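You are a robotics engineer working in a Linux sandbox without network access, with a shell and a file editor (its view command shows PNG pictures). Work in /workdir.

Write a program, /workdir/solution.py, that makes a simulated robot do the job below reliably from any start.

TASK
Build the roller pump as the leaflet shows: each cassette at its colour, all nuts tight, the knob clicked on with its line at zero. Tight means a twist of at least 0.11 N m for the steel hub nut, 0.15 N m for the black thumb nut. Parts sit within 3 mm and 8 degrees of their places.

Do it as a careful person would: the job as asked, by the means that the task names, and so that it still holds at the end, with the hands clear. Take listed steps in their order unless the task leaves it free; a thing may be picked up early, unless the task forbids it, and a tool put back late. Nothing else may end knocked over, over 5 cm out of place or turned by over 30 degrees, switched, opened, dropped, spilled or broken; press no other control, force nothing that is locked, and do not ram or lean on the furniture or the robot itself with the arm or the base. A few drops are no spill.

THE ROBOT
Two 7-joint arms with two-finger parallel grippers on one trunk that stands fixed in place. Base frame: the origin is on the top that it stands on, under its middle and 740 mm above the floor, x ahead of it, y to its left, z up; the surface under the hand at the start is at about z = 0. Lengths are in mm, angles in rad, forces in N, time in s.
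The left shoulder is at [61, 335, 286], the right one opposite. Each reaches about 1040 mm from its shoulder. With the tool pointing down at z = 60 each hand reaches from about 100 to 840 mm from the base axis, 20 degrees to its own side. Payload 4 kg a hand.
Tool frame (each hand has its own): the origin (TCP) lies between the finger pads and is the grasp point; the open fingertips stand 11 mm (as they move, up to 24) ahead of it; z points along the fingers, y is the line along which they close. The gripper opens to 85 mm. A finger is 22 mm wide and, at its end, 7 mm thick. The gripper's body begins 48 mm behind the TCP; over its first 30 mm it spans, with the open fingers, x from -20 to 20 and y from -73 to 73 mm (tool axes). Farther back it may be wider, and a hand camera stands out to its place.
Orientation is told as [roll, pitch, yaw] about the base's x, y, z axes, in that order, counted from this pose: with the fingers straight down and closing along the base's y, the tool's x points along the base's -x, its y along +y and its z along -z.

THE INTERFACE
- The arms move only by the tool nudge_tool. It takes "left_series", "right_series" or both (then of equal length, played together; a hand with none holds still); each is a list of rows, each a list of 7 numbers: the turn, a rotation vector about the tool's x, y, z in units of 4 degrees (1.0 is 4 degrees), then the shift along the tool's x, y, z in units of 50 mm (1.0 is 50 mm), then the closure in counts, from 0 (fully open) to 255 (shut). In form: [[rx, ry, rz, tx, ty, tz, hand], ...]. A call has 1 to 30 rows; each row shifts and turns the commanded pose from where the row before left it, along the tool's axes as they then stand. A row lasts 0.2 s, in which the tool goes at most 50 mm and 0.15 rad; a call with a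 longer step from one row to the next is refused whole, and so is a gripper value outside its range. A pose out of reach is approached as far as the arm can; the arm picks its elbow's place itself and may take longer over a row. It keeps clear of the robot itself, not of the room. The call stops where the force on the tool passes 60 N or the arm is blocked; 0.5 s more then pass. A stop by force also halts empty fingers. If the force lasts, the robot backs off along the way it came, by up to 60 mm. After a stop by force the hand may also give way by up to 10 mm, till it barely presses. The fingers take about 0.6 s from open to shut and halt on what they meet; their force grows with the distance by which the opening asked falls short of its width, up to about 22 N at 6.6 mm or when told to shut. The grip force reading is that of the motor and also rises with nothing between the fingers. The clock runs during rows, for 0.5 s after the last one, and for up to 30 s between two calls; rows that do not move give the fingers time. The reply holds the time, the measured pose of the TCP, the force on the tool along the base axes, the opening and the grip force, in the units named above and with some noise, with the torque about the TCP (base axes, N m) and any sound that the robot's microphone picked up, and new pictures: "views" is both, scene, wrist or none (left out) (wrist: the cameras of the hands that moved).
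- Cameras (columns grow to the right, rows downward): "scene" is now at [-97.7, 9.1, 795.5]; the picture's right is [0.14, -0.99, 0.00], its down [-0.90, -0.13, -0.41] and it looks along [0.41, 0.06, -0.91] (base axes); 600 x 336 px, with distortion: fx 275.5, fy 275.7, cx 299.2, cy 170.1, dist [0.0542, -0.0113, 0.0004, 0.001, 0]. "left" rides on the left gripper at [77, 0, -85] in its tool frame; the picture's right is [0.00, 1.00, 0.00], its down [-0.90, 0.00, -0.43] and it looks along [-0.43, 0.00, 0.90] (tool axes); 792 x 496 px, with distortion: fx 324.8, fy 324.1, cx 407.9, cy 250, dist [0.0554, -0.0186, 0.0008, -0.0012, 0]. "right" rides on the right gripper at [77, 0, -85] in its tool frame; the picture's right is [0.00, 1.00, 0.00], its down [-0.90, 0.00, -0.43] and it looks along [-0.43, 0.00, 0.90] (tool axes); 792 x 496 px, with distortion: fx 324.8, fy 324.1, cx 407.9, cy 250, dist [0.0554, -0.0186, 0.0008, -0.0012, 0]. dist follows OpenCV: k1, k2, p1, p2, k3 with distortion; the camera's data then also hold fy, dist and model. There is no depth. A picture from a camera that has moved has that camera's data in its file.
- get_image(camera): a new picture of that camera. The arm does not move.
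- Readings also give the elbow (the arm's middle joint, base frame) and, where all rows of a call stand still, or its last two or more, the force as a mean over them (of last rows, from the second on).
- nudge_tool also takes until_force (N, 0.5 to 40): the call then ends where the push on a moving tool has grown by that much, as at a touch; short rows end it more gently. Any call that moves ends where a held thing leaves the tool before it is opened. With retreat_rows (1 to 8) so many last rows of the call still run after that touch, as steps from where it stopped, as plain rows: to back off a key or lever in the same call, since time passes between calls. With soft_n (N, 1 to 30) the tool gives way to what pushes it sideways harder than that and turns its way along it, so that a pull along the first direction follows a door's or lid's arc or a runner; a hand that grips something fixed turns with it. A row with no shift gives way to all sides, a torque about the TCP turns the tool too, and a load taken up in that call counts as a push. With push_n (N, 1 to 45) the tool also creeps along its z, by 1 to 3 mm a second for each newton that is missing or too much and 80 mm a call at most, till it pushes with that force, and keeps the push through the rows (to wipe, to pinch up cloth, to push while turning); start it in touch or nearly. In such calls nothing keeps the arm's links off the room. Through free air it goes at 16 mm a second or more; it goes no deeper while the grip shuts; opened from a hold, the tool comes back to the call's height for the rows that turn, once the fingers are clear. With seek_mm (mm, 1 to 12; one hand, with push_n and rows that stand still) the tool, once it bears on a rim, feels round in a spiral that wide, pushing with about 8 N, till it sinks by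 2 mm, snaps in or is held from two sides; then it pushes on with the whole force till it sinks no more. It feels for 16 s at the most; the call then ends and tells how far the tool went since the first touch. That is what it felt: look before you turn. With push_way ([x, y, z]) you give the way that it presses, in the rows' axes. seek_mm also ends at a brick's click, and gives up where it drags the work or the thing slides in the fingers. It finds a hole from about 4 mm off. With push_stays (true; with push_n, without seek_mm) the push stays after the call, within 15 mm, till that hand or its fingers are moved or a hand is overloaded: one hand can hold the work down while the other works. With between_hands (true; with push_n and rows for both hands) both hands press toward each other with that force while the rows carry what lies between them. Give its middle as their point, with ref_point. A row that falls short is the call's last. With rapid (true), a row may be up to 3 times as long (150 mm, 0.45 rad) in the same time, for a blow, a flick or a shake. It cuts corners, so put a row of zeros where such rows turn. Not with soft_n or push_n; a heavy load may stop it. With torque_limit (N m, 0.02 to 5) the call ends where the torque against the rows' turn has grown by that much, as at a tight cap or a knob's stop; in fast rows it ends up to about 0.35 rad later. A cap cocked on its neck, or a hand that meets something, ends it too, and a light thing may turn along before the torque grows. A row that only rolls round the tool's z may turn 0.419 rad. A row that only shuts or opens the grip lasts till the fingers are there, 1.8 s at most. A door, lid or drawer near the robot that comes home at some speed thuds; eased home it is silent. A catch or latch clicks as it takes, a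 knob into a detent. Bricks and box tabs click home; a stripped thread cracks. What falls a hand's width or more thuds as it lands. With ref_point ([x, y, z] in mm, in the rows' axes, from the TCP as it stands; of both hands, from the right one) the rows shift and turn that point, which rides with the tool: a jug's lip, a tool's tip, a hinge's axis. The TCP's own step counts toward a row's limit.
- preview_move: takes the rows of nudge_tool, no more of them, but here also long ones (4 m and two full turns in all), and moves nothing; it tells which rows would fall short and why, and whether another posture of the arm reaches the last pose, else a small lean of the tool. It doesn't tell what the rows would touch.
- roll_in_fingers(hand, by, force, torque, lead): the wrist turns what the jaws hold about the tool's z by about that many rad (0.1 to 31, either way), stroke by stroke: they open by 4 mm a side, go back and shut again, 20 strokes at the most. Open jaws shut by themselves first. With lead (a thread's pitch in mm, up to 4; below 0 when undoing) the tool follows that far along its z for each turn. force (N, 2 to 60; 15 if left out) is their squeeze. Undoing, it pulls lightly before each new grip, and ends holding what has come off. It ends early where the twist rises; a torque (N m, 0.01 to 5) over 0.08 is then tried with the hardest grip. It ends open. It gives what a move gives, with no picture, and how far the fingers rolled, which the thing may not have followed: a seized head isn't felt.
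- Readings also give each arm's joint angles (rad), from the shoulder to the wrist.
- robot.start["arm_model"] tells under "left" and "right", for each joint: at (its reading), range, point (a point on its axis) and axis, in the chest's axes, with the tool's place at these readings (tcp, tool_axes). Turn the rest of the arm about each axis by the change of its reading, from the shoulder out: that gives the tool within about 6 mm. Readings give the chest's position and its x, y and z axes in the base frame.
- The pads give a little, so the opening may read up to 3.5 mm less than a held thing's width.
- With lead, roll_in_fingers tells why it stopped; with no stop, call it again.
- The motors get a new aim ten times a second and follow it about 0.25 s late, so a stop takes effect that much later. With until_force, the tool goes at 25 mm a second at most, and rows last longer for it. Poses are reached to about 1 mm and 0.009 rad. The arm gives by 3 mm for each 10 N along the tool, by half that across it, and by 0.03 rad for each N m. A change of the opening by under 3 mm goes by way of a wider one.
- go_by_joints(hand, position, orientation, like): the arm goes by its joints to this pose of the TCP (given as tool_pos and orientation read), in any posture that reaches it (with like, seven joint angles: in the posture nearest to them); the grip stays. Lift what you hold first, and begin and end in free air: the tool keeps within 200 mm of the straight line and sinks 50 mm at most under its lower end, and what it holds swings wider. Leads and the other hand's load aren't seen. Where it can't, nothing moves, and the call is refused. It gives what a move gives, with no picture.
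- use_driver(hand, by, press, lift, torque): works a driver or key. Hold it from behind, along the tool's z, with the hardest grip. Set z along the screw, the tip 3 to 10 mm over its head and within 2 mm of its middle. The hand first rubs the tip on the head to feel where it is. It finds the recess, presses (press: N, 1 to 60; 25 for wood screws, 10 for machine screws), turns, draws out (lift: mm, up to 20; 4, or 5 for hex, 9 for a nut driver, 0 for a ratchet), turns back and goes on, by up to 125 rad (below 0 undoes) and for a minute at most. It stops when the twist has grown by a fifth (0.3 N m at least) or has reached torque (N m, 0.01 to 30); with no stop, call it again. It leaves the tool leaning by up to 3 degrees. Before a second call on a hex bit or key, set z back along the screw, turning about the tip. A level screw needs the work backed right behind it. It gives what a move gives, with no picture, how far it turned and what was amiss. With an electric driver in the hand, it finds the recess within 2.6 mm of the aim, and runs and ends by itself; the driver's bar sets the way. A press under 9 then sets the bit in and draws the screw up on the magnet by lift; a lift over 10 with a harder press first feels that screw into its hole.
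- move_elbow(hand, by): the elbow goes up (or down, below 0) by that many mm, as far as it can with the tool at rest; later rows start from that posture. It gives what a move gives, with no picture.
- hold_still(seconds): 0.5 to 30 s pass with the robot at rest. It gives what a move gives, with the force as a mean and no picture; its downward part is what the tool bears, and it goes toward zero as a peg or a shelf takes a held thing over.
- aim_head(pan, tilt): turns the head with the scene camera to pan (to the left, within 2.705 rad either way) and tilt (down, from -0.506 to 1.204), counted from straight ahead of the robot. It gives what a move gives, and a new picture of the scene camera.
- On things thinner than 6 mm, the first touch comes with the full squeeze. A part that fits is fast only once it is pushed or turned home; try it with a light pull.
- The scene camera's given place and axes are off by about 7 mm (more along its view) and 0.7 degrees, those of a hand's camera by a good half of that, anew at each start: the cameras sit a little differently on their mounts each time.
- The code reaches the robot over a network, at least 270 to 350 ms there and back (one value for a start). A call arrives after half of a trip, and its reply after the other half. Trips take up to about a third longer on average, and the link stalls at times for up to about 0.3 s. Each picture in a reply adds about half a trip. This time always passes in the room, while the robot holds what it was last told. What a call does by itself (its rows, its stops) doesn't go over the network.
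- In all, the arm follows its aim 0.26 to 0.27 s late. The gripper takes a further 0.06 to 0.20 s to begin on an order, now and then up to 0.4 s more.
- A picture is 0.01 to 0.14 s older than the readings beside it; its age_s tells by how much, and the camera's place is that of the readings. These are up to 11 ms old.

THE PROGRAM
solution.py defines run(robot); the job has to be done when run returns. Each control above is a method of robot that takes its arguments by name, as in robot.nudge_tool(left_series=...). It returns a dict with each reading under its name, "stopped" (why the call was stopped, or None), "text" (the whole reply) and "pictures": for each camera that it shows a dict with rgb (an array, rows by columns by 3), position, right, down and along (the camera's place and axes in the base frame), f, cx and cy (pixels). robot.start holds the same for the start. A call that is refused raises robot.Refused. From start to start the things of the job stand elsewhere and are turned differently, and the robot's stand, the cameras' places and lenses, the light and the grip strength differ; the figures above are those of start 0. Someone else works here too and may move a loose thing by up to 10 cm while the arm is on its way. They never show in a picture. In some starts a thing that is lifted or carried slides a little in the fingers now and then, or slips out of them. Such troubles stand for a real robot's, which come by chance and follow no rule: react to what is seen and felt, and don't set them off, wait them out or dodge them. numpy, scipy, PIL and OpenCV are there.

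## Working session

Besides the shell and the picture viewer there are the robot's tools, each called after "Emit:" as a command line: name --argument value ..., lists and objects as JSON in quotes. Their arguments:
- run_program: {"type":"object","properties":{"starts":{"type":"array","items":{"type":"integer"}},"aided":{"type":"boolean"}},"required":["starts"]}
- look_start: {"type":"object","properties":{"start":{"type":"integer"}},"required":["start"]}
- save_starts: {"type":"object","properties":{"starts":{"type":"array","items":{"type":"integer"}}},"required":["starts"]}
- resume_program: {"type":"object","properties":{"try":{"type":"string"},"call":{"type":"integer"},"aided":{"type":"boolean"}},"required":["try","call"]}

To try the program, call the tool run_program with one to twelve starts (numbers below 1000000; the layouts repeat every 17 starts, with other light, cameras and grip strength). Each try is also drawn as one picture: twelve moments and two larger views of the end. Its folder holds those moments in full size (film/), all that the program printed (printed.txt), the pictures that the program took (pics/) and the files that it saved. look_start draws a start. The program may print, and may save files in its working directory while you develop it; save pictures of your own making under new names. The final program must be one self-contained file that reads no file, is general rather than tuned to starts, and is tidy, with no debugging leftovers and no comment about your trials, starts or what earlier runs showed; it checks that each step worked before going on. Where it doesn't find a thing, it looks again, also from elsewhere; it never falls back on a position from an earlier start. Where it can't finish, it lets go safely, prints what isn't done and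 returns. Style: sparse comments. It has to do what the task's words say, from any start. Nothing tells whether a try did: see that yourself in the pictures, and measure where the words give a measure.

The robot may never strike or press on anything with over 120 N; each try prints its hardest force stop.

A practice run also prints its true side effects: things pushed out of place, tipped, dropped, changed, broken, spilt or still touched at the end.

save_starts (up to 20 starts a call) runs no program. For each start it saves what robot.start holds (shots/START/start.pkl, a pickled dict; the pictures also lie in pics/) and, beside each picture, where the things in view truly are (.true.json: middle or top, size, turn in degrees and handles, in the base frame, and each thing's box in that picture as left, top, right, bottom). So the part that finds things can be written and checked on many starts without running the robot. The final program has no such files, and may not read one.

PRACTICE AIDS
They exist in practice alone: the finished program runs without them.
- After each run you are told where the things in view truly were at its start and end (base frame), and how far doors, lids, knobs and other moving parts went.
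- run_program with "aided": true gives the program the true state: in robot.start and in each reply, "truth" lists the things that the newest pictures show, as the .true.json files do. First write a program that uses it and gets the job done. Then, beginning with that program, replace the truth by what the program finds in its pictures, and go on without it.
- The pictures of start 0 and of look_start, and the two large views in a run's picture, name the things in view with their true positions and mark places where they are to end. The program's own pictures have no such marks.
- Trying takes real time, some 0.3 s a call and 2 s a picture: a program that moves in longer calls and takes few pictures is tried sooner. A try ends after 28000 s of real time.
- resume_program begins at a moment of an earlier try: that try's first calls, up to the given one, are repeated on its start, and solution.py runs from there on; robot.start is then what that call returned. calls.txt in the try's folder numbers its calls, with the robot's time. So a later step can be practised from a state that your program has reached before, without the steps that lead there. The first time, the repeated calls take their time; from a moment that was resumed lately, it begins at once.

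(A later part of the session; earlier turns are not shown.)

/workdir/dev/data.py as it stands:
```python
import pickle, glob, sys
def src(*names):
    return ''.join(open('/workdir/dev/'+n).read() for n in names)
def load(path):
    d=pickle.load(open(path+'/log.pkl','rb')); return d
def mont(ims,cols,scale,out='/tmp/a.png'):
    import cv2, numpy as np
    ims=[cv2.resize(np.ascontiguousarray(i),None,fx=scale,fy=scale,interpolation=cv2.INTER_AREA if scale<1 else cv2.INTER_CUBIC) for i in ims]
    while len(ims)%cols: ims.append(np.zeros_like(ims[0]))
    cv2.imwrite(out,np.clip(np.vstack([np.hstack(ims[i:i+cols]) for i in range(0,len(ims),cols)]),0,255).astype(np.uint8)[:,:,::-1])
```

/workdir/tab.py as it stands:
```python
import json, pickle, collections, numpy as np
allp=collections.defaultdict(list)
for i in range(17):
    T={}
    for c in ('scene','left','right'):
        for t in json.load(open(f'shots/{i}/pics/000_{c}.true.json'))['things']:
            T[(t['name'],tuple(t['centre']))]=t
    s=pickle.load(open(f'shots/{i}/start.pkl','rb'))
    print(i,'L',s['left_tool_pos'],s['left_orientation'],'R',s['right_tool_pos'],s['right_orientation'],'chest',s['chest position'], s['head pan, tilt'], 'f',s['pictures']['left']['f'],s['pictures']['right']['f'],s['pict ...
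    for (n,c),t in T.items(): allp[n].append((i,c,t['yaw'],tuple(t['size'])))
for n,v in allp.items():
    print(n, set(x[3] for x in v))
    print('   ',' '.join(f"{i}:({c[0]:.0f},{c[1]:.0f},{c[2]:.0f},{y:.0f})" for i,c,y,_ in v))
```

```bash
cd /workdir/dev; cat > m1.py <<'E'
from data import *
D=load('../runs/007_start4')
ims=[r['pictures'][h]['rgb'] for t,h,r in D[0] if t=='survey']
ims.append(D[0][7][2]['pictures'][D[0][7][1]]['rgb'])
mont(ims,2,1.0)
for t in D[1]: print(t)
E
python m1.py; cd ..; python tab.py | cut -c1-900
```

```text
{'name': 'pump rotor', 'centre': [392.0, 178.0, 16.0], 'size': [56.0, 56.0, 32.0], 'yaw': 116.0, 'tilt': 0, 'foot_top_z': [0.0, 32.0]}
{'name': 'pump roller', 'centre': [307.0, 83.0, 9.0], 'size': [15.0, 14.0, 18.0], 'yaw': 121.0, 'tilt': 0, 'foot_top_z': [0.0, 18.0]}
{'name': 'pump roller', 'centre': [129.0, 172.0, 9.0], 'size': [15.0, 14.0, 18.0], 'yaw': -19.0, 'tilt': 0, 'foot_top_z': [0.0, 18.0]}
{'name': 'pump roller', 'centre': [318.0, 4.0, 9.0], 'size': [15.0, 14.0, 18.0], 'yaw': 40.0, 'tilt': 0, 'foot_top_z': [0.0, 18.0]}
{'name': 'rotor plate', 'centre': [128.0, -104.0, 7.0], 'size': [56.0, 56.0, 14.0], 'yaw': 115.0, 'tilt': 0, 'foot_top_z': [0.0, 14.0]}
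{'name': 'blue hose cassette', 'centre': [105.0, -220.0, 18.0], 'size': [58.0, 92.0, 36.0], 'yaw': -70.0, 'tilt': 0, 'foot_top_z': [0.0, 36.0]}
{'name': 'orange hose cassette', 'centre': [188.0, -351.0, 18.0], 'size': [58.0, 92.0, 36.0], 'yaw': 78.0, 'tilt': 0, 'foot_top_z': [0.0, 36.0]}
{'name': 'pump guard', 'centre': [341.0, -343.0, 16.0], 'size': [136.0, 50.0, 6.0], 'yaw': -99.0, 'tilt': 0, 'foot_top_z': [13.0, 19.0]}
{'name': 'steel hub nut', 'centre': [232.0, 4.0, 7.0], 'size': [25.0, 25.0, 14.0], 'yaw': -96.0, 'tilt': 0, 'foot_top_z': [0.0, 14.0]}
{'name': 'black thumb nut', 'centre': [219.0, -426.0, 7.0], 'size': [25.0, 25.0, 14.0], 'yaw': -65.0, 'tilt': 0, 'foot_top_z': [0.0, 14.0]}
{'name': 'black thumb nut', 'centre': [488.0, -382.0, 7.0], 'size': [25.0, 25.0, 14.0], 'yaw': -120.0, 'tilt': 0, 'foot_top_z': [0.0, 14.0]}
{'name': 'speed knob', 'centre': [328.0, 264.0, 9.0], 'size': [26.0, 26.0, 18.0], 'yaw': 11.0, 'tilt': 0, 'foot_top_z': [0.0, 18.0]}
{'name': 'leaflet', 'centre': [536.0, -110.0, 133.0], 'size': [420.0, 193.0, 265.0], 'yaw': -101.0, 'tilt': 0, 'foot_top_z': [0.0, 265.0]}
{'name': 'pump drive', 'centre': [273.0, -150.0, 54.0], 'size': [160.0, 150.0, 109.0], 'yaw': -90.0, 'tilt': 0, 'foot_top_z': [0.0, 109.0]}
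{'name': 'guard rest', 'centre': [341.0, -343.0, 7.0], 'size': [84.0, 44.0, 13.0], 'yaw': -99.0, 'tilt': 0, 'foot_top_z': [0.0, 13.0]}
{'name': 'pump roller', 'centre': [203.0, 44.0, 9.0], 'size': [15.0, 14.0, 18.0], 'yaw': -119.0, 'tilt': 0, 'foot_top_z': [0.0, 18.0]}
0 L [431.3, 455.1, 359.2] [0.0, 0.0, 0.0] R [374.9, 30.8, 368.7] [0.0, 0.0, 0.0] chest [0.1, -0.1, 285.9] [0.145, 1.148] f 324.8 324.8 (496, 792, 3) 16
1 L [455.0, 431.4, 327.6] [0.0, 0.0, 0.0] R [452.7, -80.6, 360.0] [0.0, 0.0, 0.0] chest [0.0, -0.1, 285.9] [0.033, 1.175] f 324.8 324.8 (496, 792, 3) 14
2 L [437.5, 141.0, 273.6] [0.0, 0.0, 0.0] R [495.6, -223.5, 306.3] [0.0, -0.002, 0.0] chest [0.1, 0.0, 285.8] [-0.365, 1.03] f 324.8 324.8 (496, 792, 3) 15
3 L [431.8, 616.3, 293.7] [0.0, 0.0, 0.0] R [376.2, 3.6, 314.1] [0.0, 0.0, 0.0] chest [0.0, 0.0, 285.8] [-0.206, 1.201] f 324.8 324.8 (496, 792, 3) 16
4 L [427.4, 169.2, 341.2] [0.0, 0.0, 0.0] R [431.7, -158.6, 268.7] [0.0, 0.0, 0.0] chest [0.0, -0.0, 285.8] [-0.197, 1.201] f 324.8 324.8 (496, 792, 3) 15
5 L [403.3, 490.0, 323.5] [0.0, 0.0, 0.0] R [375.6, 20.3, 351.0] [0.0, 0.0, 0.0] chest [-0.0, 0.1, 286.0] [0.07, 1.117] f 324.8 324.8 (496, 792, 3) 16
6 L [459.5, 290.2, 272.3] [0.0, -0.002, 0.0] R [423.5, -178.7, 285.0] [0.0, 0.0, 0.0] chest [0.1, -0.1, 285.9] [-0.222, 1.161] f 324.8 324.8 (496, 792, 3) 16
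7 L [422.8, 482.9, 343.0] [0.0, 0.0, 0.0] R [376.4, 11.3, 340.5] [0.002, 0.0, 0.0] chest [0.2, -0.1, 285.7] [-0.021, 1.14] f 324.8 324.8 (496, 792, 3) 15
8 L [457.2, 293.6, 353.2] [0.0, 0.0, 0.0] R [447.1, -107.4, 298.5] [0.0, 0.0, 0.0] chest [0.1, 0.1, 285.8] [-0.07, 1.162] f 324.8 324.8 (496, 792, 3) 14
9 L [437.0, 143.4, 345.8] [0.0, 0.0, 0.0] R [398.1, -230.1, 367.9] [0.0, -0.002, 0.002] chest [-0.1, 0.2, 286.0] [-0.627, 1.129] f 324.8 324.8 (496, 792, 3) 15
10 L [423.7, 179.0, 355.0] [0.0, 0.0, 0.0] R [497.7, -218.1, 297.2] [0.0, 0.0, 0.0] chest [-0.0, 0.1, 285.8] [-0.147, 1.103] f 324.8 324.8 (496, 792, 3) 15
11 L [442.5, 444.5, 294.1] [0.002, -0.002, 0.0] R [374.4, 37.2, 264.8] [0.0, 0.0, 0.0] chest [0.1, 0.1, 285.7] [-0.141, 1.133] f 324.8 324.8 (496, 792, 3) 16
12 L [519.0, 272.6, 278.0] [0.0, 0.0, 0.0] R [444.0, -120.0, 297.4] [0.0, 0.0, 0.0] chest [-0.0, 0.0, 285.7] [-0.501, 1.157] f 324.8 324.8 (496, 792, 3) 15
13 L [431.9, 454.6, 338.4] [0.0, 0.0, 0.0] R [376.3, 0.5, 298.2] [0.0, 0.0, 0.0] chest [0.2, 0.1, 285.6] [-0.213, 1.201] f 324.8 324.8 (496, 792, 3) 16
14 L [513.3, 415.6, 302.4] [0.0, 0.0, 0.0] R [452.5, -81.3, 295.1] [0.0, 0.0, 0.0] chest [-0.0, -0.1, 285.9] [-0.061, 1.11] f 324.8 324.8 (496, 792, 3) 13
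15 L [370.3, 505.9, 331.1] [0.0, 0.001, 0.0] R [373.5, 45.6, 316.6] [0.0, 0.0, 0.0] chest [-0.2, 0.1, 285.7] [0.122, 1.162] f 324.8 324.8 (496, 792, 3) 15
16 L [537.1, 82.5, 308.4] [0.0, 0.0, 0.0] R [459.3, -290.9, 301.5] [0.0, 0.0, 0.0] chest [0.2, 0.1, 285.9] [-0.267, 1.134] f 324.8 324.8 (496, 792, 3) 12
pump rotor {(56.0, 56.0, 32.0)}
    0:(334,426,16,-30) 1:(153,150,16,-70) 2:(409,125,16,89) 3:(369,409,16,10) 4:(392,178,16,116) 5:(316,393,16,-3) 6:(300,285,16,-77) 7:(132,158,16,-25) 8:(130,-54,16,62) 9:(298,-20,16,-31) 10:(376,248,16,108) 11:(198,301,16,92) 12:(526,220,16,-154) 13:(274,153,16,178) 14:(126,189,16,23) 15:(371,182,16,101) 16:(324,78,16,-101)
pump roller {(15.0, 14.0, 18.0)}
    0:(223,76,9,-108) 0:(132,201,9,-133) 0:(329,203,9,66) 0:(285,273,9,-23) 1:(339,161,9,99) 1:(367,197,9,-90) 2:(356,9,9,78) 2:(340,82,9,-146) 2:(216,79,9,-40) 2:(384,47,9,-45) 3:(281,181,9,-63) 3:(197,294,9,-71) 3:(217,251,9,-94) 3:(216,149,9,-58) 4:(307,83,9,121) 4:(129,172,9,-19) 4:(318,4,9,40) 5:(262,220,9,-4) 5:(207,276,9,-29) 5:(364,237,9,16) 5:(428,324,9,-175) 6:(103,-128,9,139) 6:(121,128,9,72) 6:(319,60,9,-11) 6:(264,73,9,-42) 7:(106,249,9,-46) 7:(273,230,9,14) 7:(274,155,9,99) 8:(124,262,9,15) 8:(286,183,9,-120) 9:(233,-32,9,-10) 9:(183,117,9,-163) 9:(281,96,9,139) 9:(278,175,9,62) 10:(252,-31,9,38) 10:(272,-78,9,99) 10:(301,24,9,179) 11:(117,66,9,-86) 11:(321,228,9,176) 11:(247,182,9,-123) 11:(370,273,9,-154) 12:(336,87,9,-130) 12:(320,256,9,-1) 12:(299,84,9,-117) 12:(306,135,9,-123) 13:(150,239,9,-166) 13:(244,238,9,-41) 13:(198,169,9,-127) 13:(129,313,9,30) 14:(366,150,9,-3
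rotor plate {(56.0, 56.0, 14.0)}
    0:(485,399,7,79) 1:(259,88,7,123) 2:(254,-351,7,-171) 3:(125,209,7,121) 4:(128,-104,7,115) 5:(170,-25,7,-132) 6:(191,0,7,-137) 7:(386,319,7,21) 8:(382,277,7,119) 9:(133,3,7,83) 10:(150,14,7,-164) 11:(369,118,7,-3) 12:(85,173,7,60) 13:(68,115,7,58) 14:(370,69,7,-31) 15:(145,129,7,81) 16:(137,-115,7,-119)
blue hose cassette {(58.0, 92.0, 36.0)}
    0:(162,-47,18,67) 1:(199,-208,18,160) 2:(159,-313,18,1) 3:(80,-125,18,-137) 4:(105,-220,18,-70) 5:(49,-200,18,-23) 6:(174,-332,18,-120) 7:(267,-207,18,22) 8:(205,-203,18,83) 9:(275,-377,18,136) 10:(127,-217,18,63) 11:(161,-93,18,89) 12:(171,-311,18,-84) 13:(53,-178,18,12) 14:(271,-251,18,86) 15:(107,-70,18,-109) 16:(240,-354,18,116)
orange hose cassette {(58.0, 92.0, 36.0)}
    0:(81,-200,18,23) 1:(-10,-206,18,-35) 3:(196,-351,18,16) 4:(188,-351,18,78) 5:(254,-378,18,6) 6:(-7,-449,18,27) 7:(92,-210,18,-24) 8:(85,-213,18,72) 10:(179,-370,18,-42) 11:(198,-397,18,169) 13:(167,-215,18,-98) 14:(170,-387,18,99) 15:(111,-196,18,82)
pump guard {(136.0, 50.0, 6.0)}
    0:(325,-185,16,-72) 1:(301,-234,16,-83) 2:(382,-367,16,-94) 3:(299,-250,16,-103) 4:(341,-343,16,-99) 5:(337,-199,16,-76) 6:(315,-323,16,-71) 7:(405,-212,16,-93) 8:(312,-240,16,-85) 9:(374,-403,16,-93) 10:(293,-393,16,-72) 11:(309,-236,16,-62) 12:(336,-284,16,-70) 13:(301,-240,16,-88) 14:(375,-281,16,-80) 15:(321,-191,16,-101) 16:(376,-380,16,-77)
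steel hub nut {(25.0, 25.0, 14.0)}
    0:(390,249,7,104) 1:(345,73,7,-25) 2:(376,-59,7,43) 3:(384,198,7,-107) 4:(232,4,7,-96) 5:(411,244,7,134) 6:(402,117,7,15) 7:(265,115,7,119) 8:(221,135,7,154) 9:(380,46,7,-106) 10:(366,-41,7,76) 11:(428,202,7,-173) 12:(422,100,7,1) 13:(339,250,7,-112) 14:(478,202,7,129) 15:(339,293,7,-76) 16:(361,-67,7,-123)
black thumb nut {(25.0, 25.0, 14.0)}
    0:(347,-297,7,-173) 0:(439,-360,7,-42) 1:(226,-330,7,168) 1:(384,-436,7,-100) 2:(285,-464,7,-19) 2:(353,-515,7,-114) 3:(280,-356,7,165) 3:(483,-374,7,-156) 4:(219,-426,7,-65) 4:(488,-382,7,-120) 5:(392,-329,7,177) 5:(479,-412,7,144) 6:(239,-511,7,41) 6:(293,-453,7,0) 7:(296,-304,7,94) 7:(486,-271,7,121) 8:(247,-319,7,-20) 8:(340,-380,7,175) 9:(321,-529,7,-145) 9:(474,-485,7,153) 10:(224,-561,7,-77) 10:(410,-581,7,5) 11:(191,-284,7,117) 11:(361,-345,7,-83) 12:(385,-414,7,-98) 12:(368,-473,7,-156) 13:(146,-332,7,-111) 13:(235,-318,7,172) 14:(398,-394,7,-145) 14:(470,-394,7,6) 15:(279,-366,7,-136) 15:(386,-315,7,-173) 16:(294,-535,7,81) 16:(377,-550,7,137)
speed knob {(26.0, 26.0, 18.0)}
    0:(507,288,9,-46) 1:(393,336,9,-11) 2:(483,127,9,-88) 3:(395,253,9,-18) 4:(328,264,9,11) 5:(486,257,9,-126) 6:(430,212,9,178) 7:(317,353,9,94) 8:(306,237,9,178) 9:(433,168,9,-108) 10:(568,133,9,69) 11:(475,267,9,160) 12:(289,303,9,-174) 13:(277,290,9,-151) 14:(360,231,9,119) 15:(393,261,9,153) 16:(443,151,9,33)
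pump drive {(160.0, 150.0, 109.0)}
    0:(323,0,54,-90) 1:(273,-50,54,-90) 2:(323,-200,54,-90) 3:(323,0,54,-90) 4:(273,-150,54,-90) 5:(323,0,54,-90) 6:(273,-150,54,-90) 7:(323,0,54,-90) 8:(273,-50,54,-90) 9:(323,-200,54,-90) 10:(323,-200,54,-90) 11:(323,-50,54,-90) 12:(323,-100,54,-90) 13:(223,0,54,-90) 14:(323,-100,54,-90) 15:(273,0,54,-90) 16:(323,-200,54,-90)
leaflet {(420.0, 193.0, 265.0)}
    0:(566,-59,133,-94) 1:(535,-101,133,-103) 2:(573,-330,133,-76) 3:(599,-48,133,-105) 4:(536,-110,133,-101) 5:(579,-91,133,-72) 6:(505,-212,133,-92) 7:(547,103,133,-91) 8:(520,-77,133,-73) 9:(564,-190,133,-77) 10:(593,-167,133,-98) 11:(560,-71,133,-78) 12:(602,-78,133,-100) 13:(454,-39,133,-92) 14:(550,-141,133,-89) 15:(531,5,133,-89) 16:(556,-222,133,-92)
guard rest {(84.0, 44.0, 13.0)}
    0:(325,-185,7,-72) 1:(301,-234,7,-83) 2:(382,-367,7,-94) 3:(299,-250,7,-103) 4:(341,-343,7,-99) 5:(337,-199,7,-76) 6:(315,-323,7,-71) 7:(405,-212,7,-93) 8:(312,-240,7,-85) 9:(374,-403,7,-93) 10:(293,-393,7,-72) 11:(309,-236,7,-62) 12:(336,-284,7,-70) 13:(301,-240,7,-88) 14:(375,-281,7,-80) 15:(321,-191,7,-101) 16:(376,-380,7,-77)
```

View /tmp/a.png

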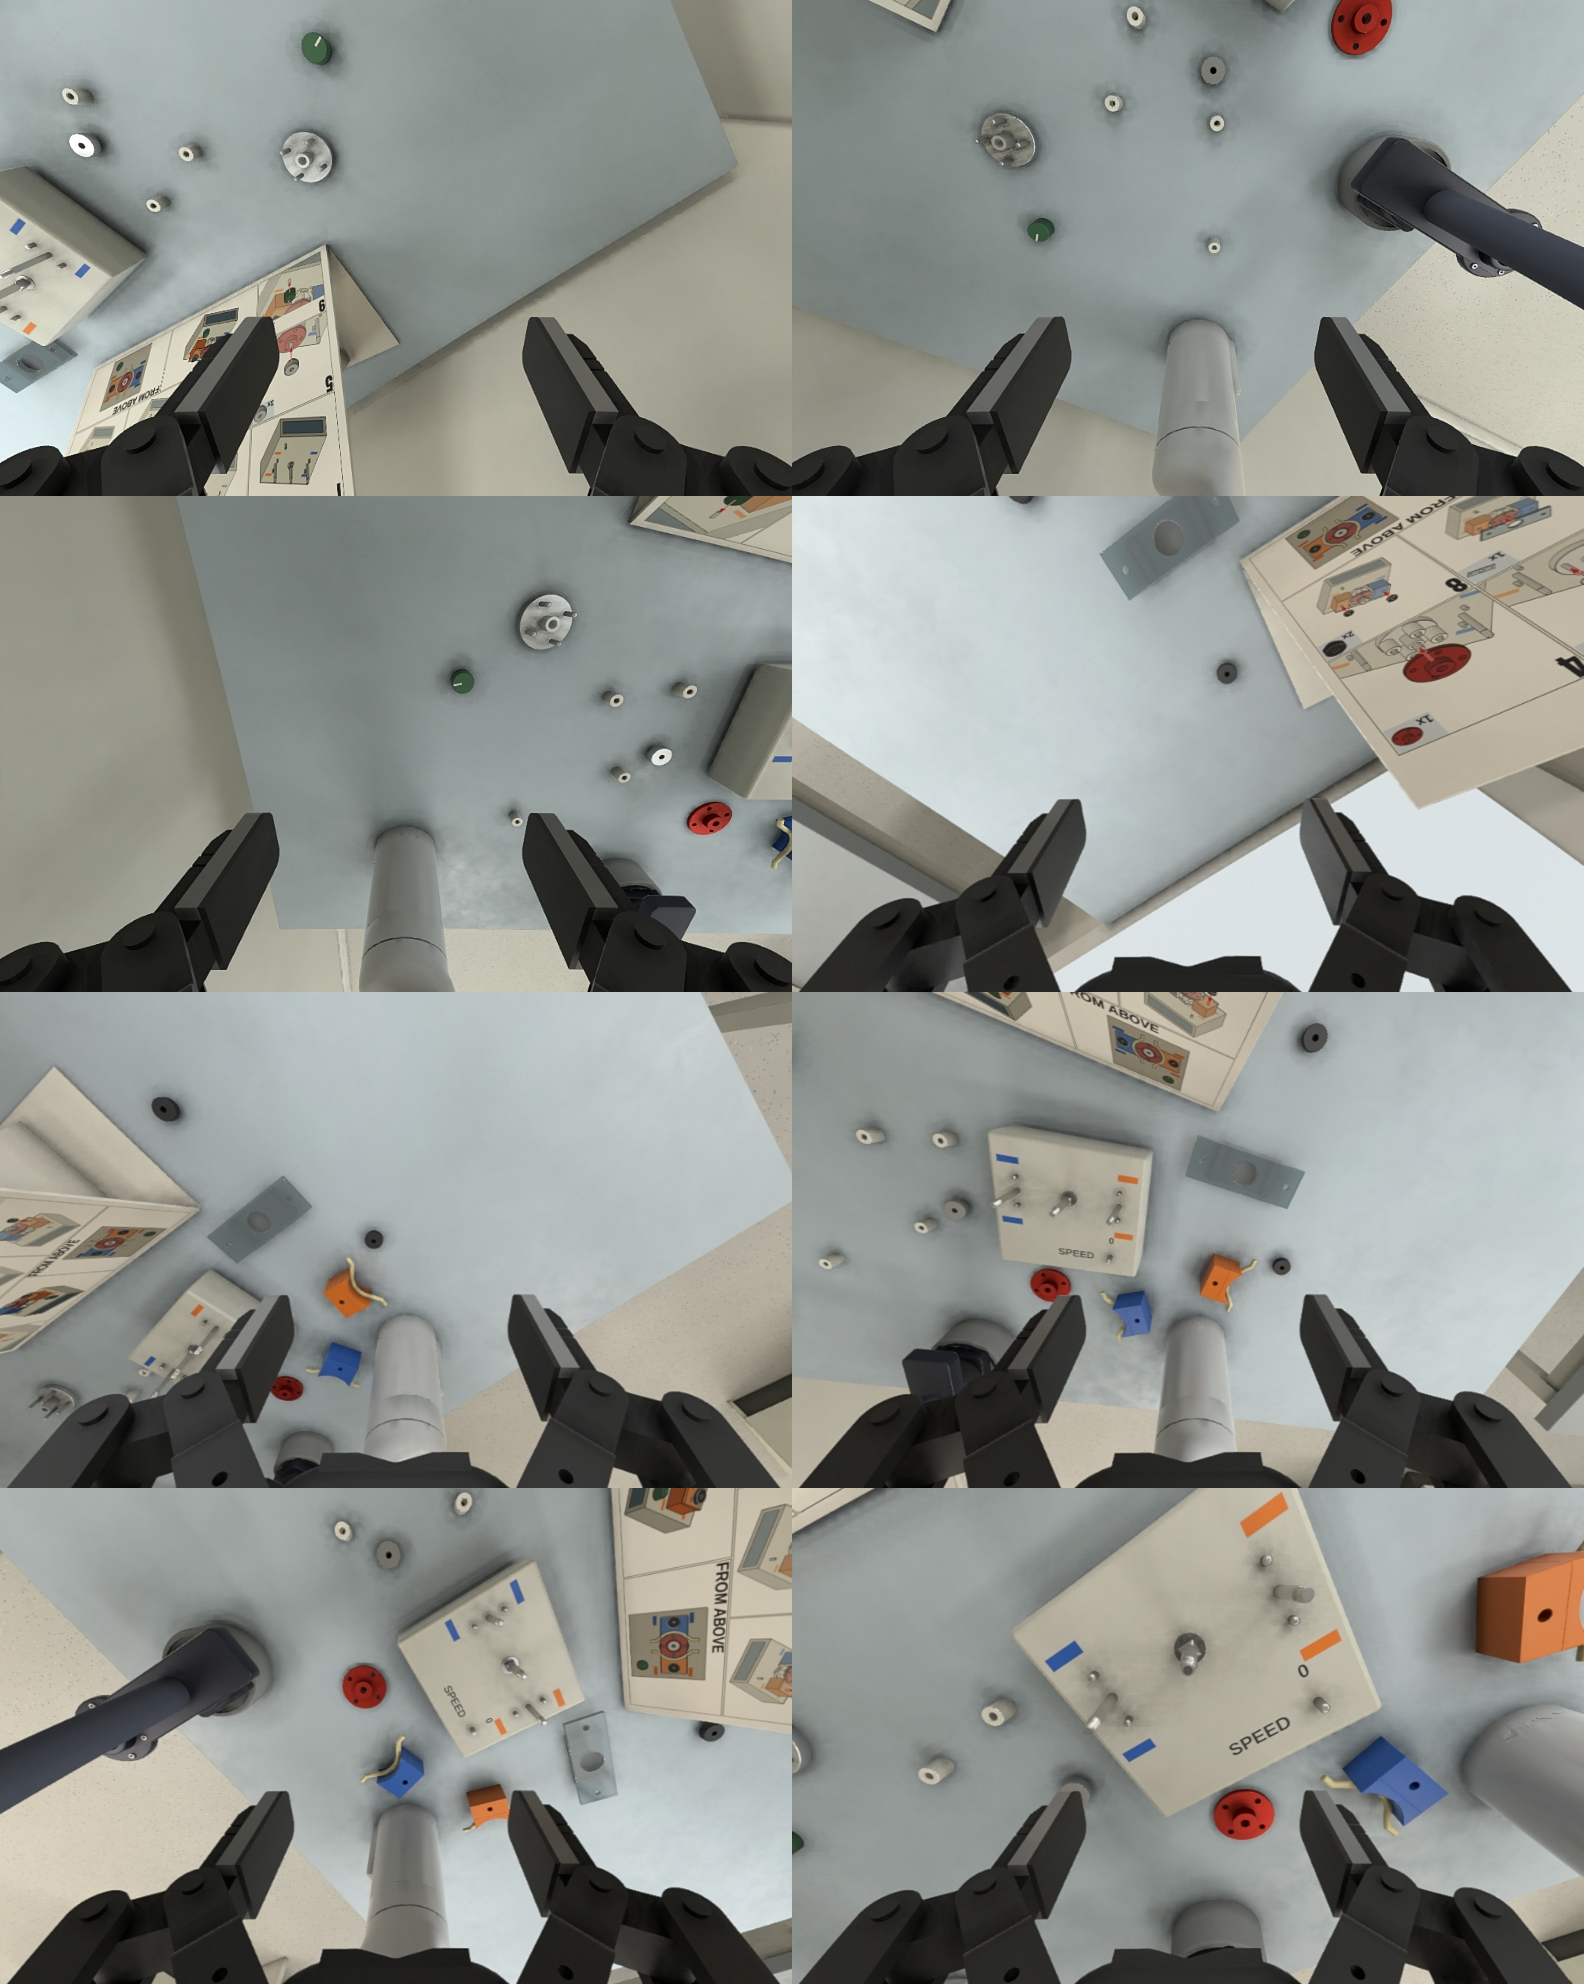

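```bash
cd /workdir/dev; cat > m1.py <<'E'
from data import *
ims=[]
for p in sorted(glob.glob('../runs/007*')):
    D=load(p); S=[r['pictures'][h]['rgb'] for t,h,r in D[0] if t=='survey']
    ims+= [S[1],S[5]]
    print(p,[ (r['pictures'][h]['f'],r['pictures'][h]['cx'],r['pictures'][h]['cy']) for t,h,r in D[0][2:4]])
mont(ims,4,0.5)
E
python m1.py
```

```text
../runs/007_start1 [(324.8, 407.9, 250.0), (324.8, 407.9, 250.0)]
../runs/007_start10 [(324.8, 407.9, 250.0), (324.8, 407.9, 250.0)]
../runs/007_start12 [(324.8, 407.9, 250.0), (324.8, 407.9, 250.0)]
../runs/007_start13 [(324.8, 407.9, 250.0), (324.8, 407.9, 250.0)]
../runs/007_start14 [(324.8, 407.9, 250.0), (324.8, 407.9, 250.0)]
../runs/007_start16 [(324.8, 407.9, 250.0), (324.8, 407.9, 250.0)]
../runs/007_start2 [(324.8, 407.9, 250.0), (324.8, 407.9, 250.0)]
../runs/007_start4 [(324.8, 407.9, 250.0), (324.8, 407.9, 250.0)]
../runs/007_start6 [(324.8, 407.9, 250.0), (324.8, 407.9, 250.0)]
../runs/007_start7 [(324.8, 407.9, 250.0), (324.8, 407.9, 250.0)]
../runs/007_start8 [(324.8, 407.9, 250.0), (324.8, 407.9, 250.0)]
../runs/007_start9 [(324.8, 407.9, 250.0), (324.8, 407.9, 250.0)]
```

View /tmp/a.png

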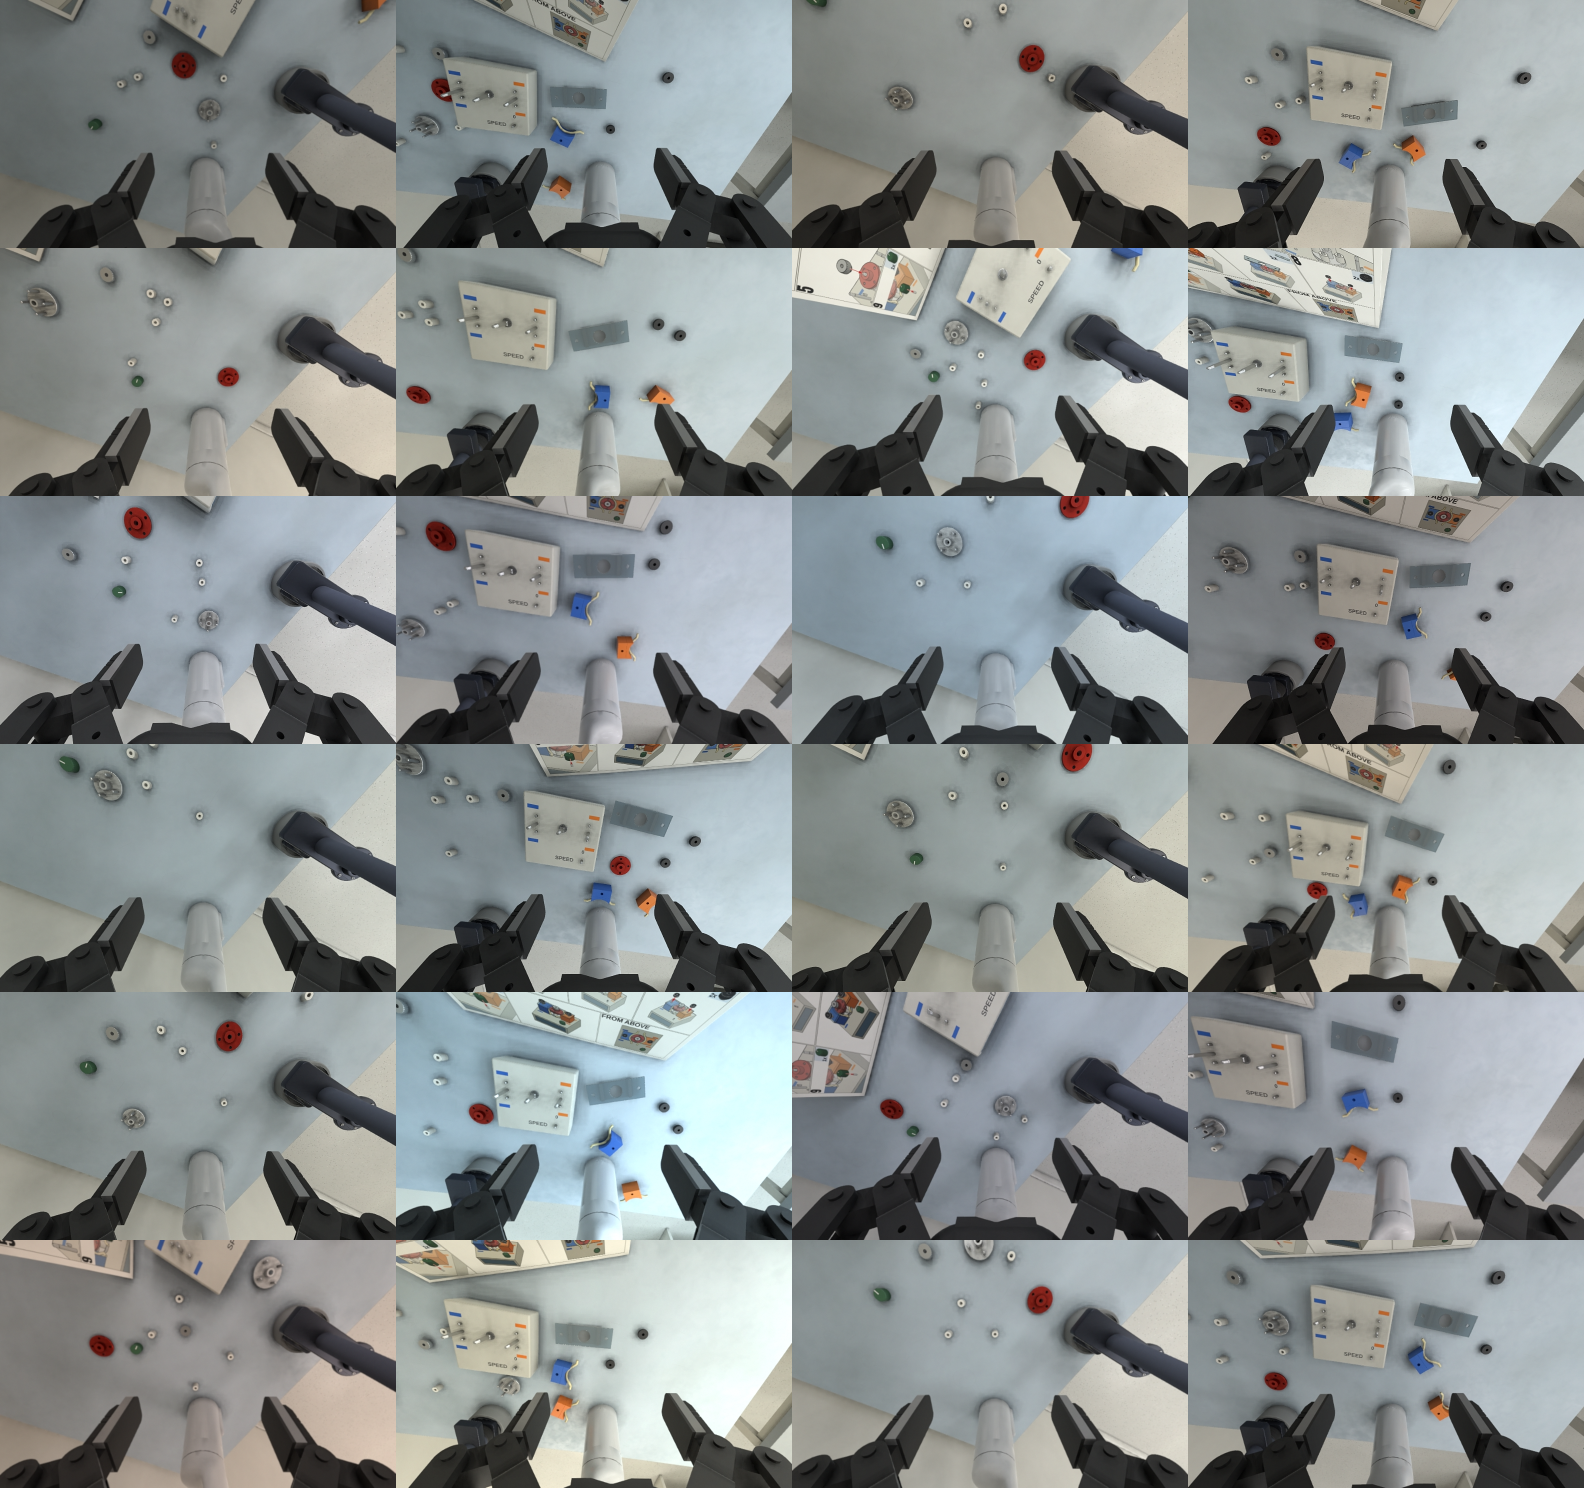

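```bash
cd /workdir/dev; cat > m1.py <<'E'
from data import *
D=load('../runs/007_start4')
s=D[2]
for h in ('left','right'):
    print(h); m=s['arm_model'][h]
    for k,v in m.items():
        if isinstance(v,list) and isinstance(v[0],dict):
            for j in v: print('  ',j)
        else: print(k,v)
print([k for k in s])
print(s['text'][:1500])
for t,h,r in D[0]: print(t,h,r[h+'_tool_pos'],r[h+'_joint angles'],r[h+'_elbow'],r[h+" joints allow a turn about the tool's z of"] if h+" joints allow a turn about the tool's z of" in r else '')
ims=[]
for p,i in (('007_start4',3),('007_start4',4),('007_start4',0),('007_start13',0)):
    D=load('../runs/'+p); t,h,r=D[0][i]; ims.append(r['pictures'][h]['rgb'])
ims.append(cv2.resize(D[2]['pictures']['scene']['rgb'],(792,496)) if 0 else ims[0]*0)
import cv2
ims[-1]=cv2.resize(D[2]['pictures']['scene']['rgb'],(792,496))
ims.append(D[0][3][2]['pictures']['right']['rgb'])
mont(ims,2,1.0)
E
python m1.py
```

```text
left
at [-0.01292, 0.26197, -0.5599, 1.48667, 0.13945, 1.43274, 2.59042]
range [[-3.05433, 3.05433], [-2.19911, 2.19911], [-3.05433, 3.05433], [0.03491, 2.53073], [-3.05433, 3.05433], [-2.04204, 2.04204], [-3.05433, 3.05433]]
point [[60.0, 330.0, -128.3], [59.9, 335.4, 0.0], [114.3, 342.5, 203.2], [165.6, 337.7, 407.3], [338.4, 224.2, 379.5], [427.7, 169.2, 364.9], [427.6, 169.0, 197.5]]
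axis [[0.0, 0.0, -1.0], [-0.013, 0.9999, 0.0], [0.259, 0.0034, 0.9659], [0.5019, 0.8539, -0.1376], [0.8441, -0.5183, -0.1375], [0.5233, 0.8521, 0.0], [0.0, 0.0, -1.0]]
slides [False, False, False, False, False, False, False]
tcp [427.6, 169.0, 55.4]
tool_axes [[-1.0, -0.0004, 0.0], [-0.0004, 1.0, 0.0], [0.0, 0.0, -1.0]]
right
at [-0.11746, 0.37245, -0.75904, 1.63852, 0.26826, 1.23779, 2.44625]
range [[-3.05433, 3.05433], [-2.19911, 2.19911], [-3.05433, 3.05433], [0.03491, 2.53073], [-3.05433, 3.05433], [-2.04204, 2.04204], [-3.05433, 3.05433]]
point [[60.0, -330.0, -128.3], [59.4, -335.3, 0.0], [134.7, -350.6, 196.0], [207.2, -354.6, 393.5], [354.9, -223.2, 327.1], [431.6, -158.9, 292.5], [431.6, -158.8, 125.0]]
axis [[0.0, 0.0, 1.0], [0.1173, 0.9931, 0.0], [-0.3614, 0.0427, -0.9314], [-0.5515, 0.7957, 0.2505], [-0.7256, -0.6057, 0.3265], [-0.6409, 0.7676, 0.0], [-0.0003, -0.0002, 1.0]]
slides [False, False, False, False, False, False, False]
tcp [431.6, -158.7, -17.0]
tool_axes [[-1.0, -0.0003, -0.0003], [-0.0003, 1.0, 0.0002], [0.0003, 0.0002, -1.0]]
['stopped', 'text', 't', 'left_tool_pos', 'left_orientation', 'left_force', 'left_wrist_torque', 'left_width', 'left_grasp_force', 'left_joint angles', 'left_elbow', 'right_tool_pos', 'right_orientation', 'right_force', 'right_wrist_torque', 'right_width', 'right_grasp_force', 'right_joint angles', 'right_elbow', 'chest position', 'chest axes', 'head pan, tilt', 'truth', 'pictures', 'arm_model']
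t: 0.0
left_tool_pos: [427.4, 169.2, 341.2]
left_orientation: [0.0, 0.0, 0.0]
left_force: [0.4, 0.4, -0.3]
left_wrist_torque: [0.02, 0.0, 0.03]
left_width: 85.5
left_grasp_force: 0.0
left_joint angles: [-0.012, 0.262, -0.56, 1.487, 0.14, 1.433, 2.59]
left_elbow: [164.0, 340.6, 694.6]
right_tool_pos: [431.7, -158.6, 268.7]
right_orientation: [0.0, 0.0, 0.0]
right_force: [0.0, 0.6, -0.4]
right_wrist_torque: [-0.03, -0.01, -0.03]
right_width: 85.2
right_grasp_force: 0.1
right_joint angles: [-0.117, 0.372, -0.759, 1.639, 0.269, 1.237, 2.447]
right_elbow: [208.5, -352.8, 680.7]
chest position: [0.0, -0.0, 285.8]
chest axes: [[1.0, 0.0004, 0.0], [-0.0004, 1.0, 0.0], [0.0, 0.0, 1.0]]
head pan, tilt: [-0.197, 1.201]
survey left [473.3, 257.0, 313.0] [0.442, 0.276, 0.363, 1.527, -0.099, 1.358, -2.51] [166.8, 284.5, 691.2] [6.283, -1.396]
survey left [196.4, 95.2, 315.8] [0.822, -0.072, -0.204, 1.897, -0.012, 1.316, 0.026] [43.3, 358.5, 705.2] [2.967, -3.142]
survey left [347.2, 331.7, 312.8] [0.382, -0.051, 0.375, 1.888, 0.017, 1.3, -0.017] [43.5, 344.2, 704.2] [2.967, -2.967]
survey right [454.7, -400.7, 316.9] [-0.564, 0.265, -0.508, 1.553, 0.136, 1.356, 2.485] [144.0, -392.0, 692.6] [5.76, -1.396]
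survey right [264.5, -534.4, 313.4] [-0.798, -0.03, 0.0, 1.869, -0.007, 1.307, 0.017] [47.1, -323.4, 705.5] [2.967, -2.967]
survey right [347.7, -281.1, 316.4] [-0.311, -0.016, -0.469, 1.845, 0.0, 1.314, 0.014] [49.3, -335.1, 707.2] [2.967, -2.967]
survey right [194.4, -95.4, 313.6] [-0.033, -0.11, -0.946, 1.894, -0.098, 1.312, 0.159] [8.1, -333.8, 704.0] [3.665, -2.967]
cal right [248.8, -126.8, 151.6] [0.243, 0.243, -0.682, 2.239, 0.236, 0.731, -1.639] [158.7, -313.4, 697.6] [1.571, -6.109]
cal right [262.3, -188.4, 152.6] [-0.351, 0.262, -1.11, 2.318, 0.351, 0.728, 0.005] [156.6, -373.1, 695.8] [3.316, -4.363]
cal right [326.1, -174.0, 152.1] [-0.415, 0.686, -1.412, 2.14, 0.803, 1.049, 1.161] [298.1, -442.8, 614.9] [5.061, -2.443]
cal left [318.6, -117.8, 153.1] [0.862, 0.66, -0.311, 1.473, 0.22, 1.045, 1.124] [231.9, 137.1, 620.3] [2.443, -5.061]
cal left [254.3, -117.1, 151.8] [1.216, 0.571, 0.091, 1.606, -0.061, 0.965, -0.323] [141.5, 119.9, 638.9] [4.363, -3.316]
cal left [254.9, -183.3, 151.9] [1.484, 0.73, 0.501, 1.374, -0.358, 1.126, -1.724] [93.2, 49.5, 597.6] [5.76, -1.745]
```

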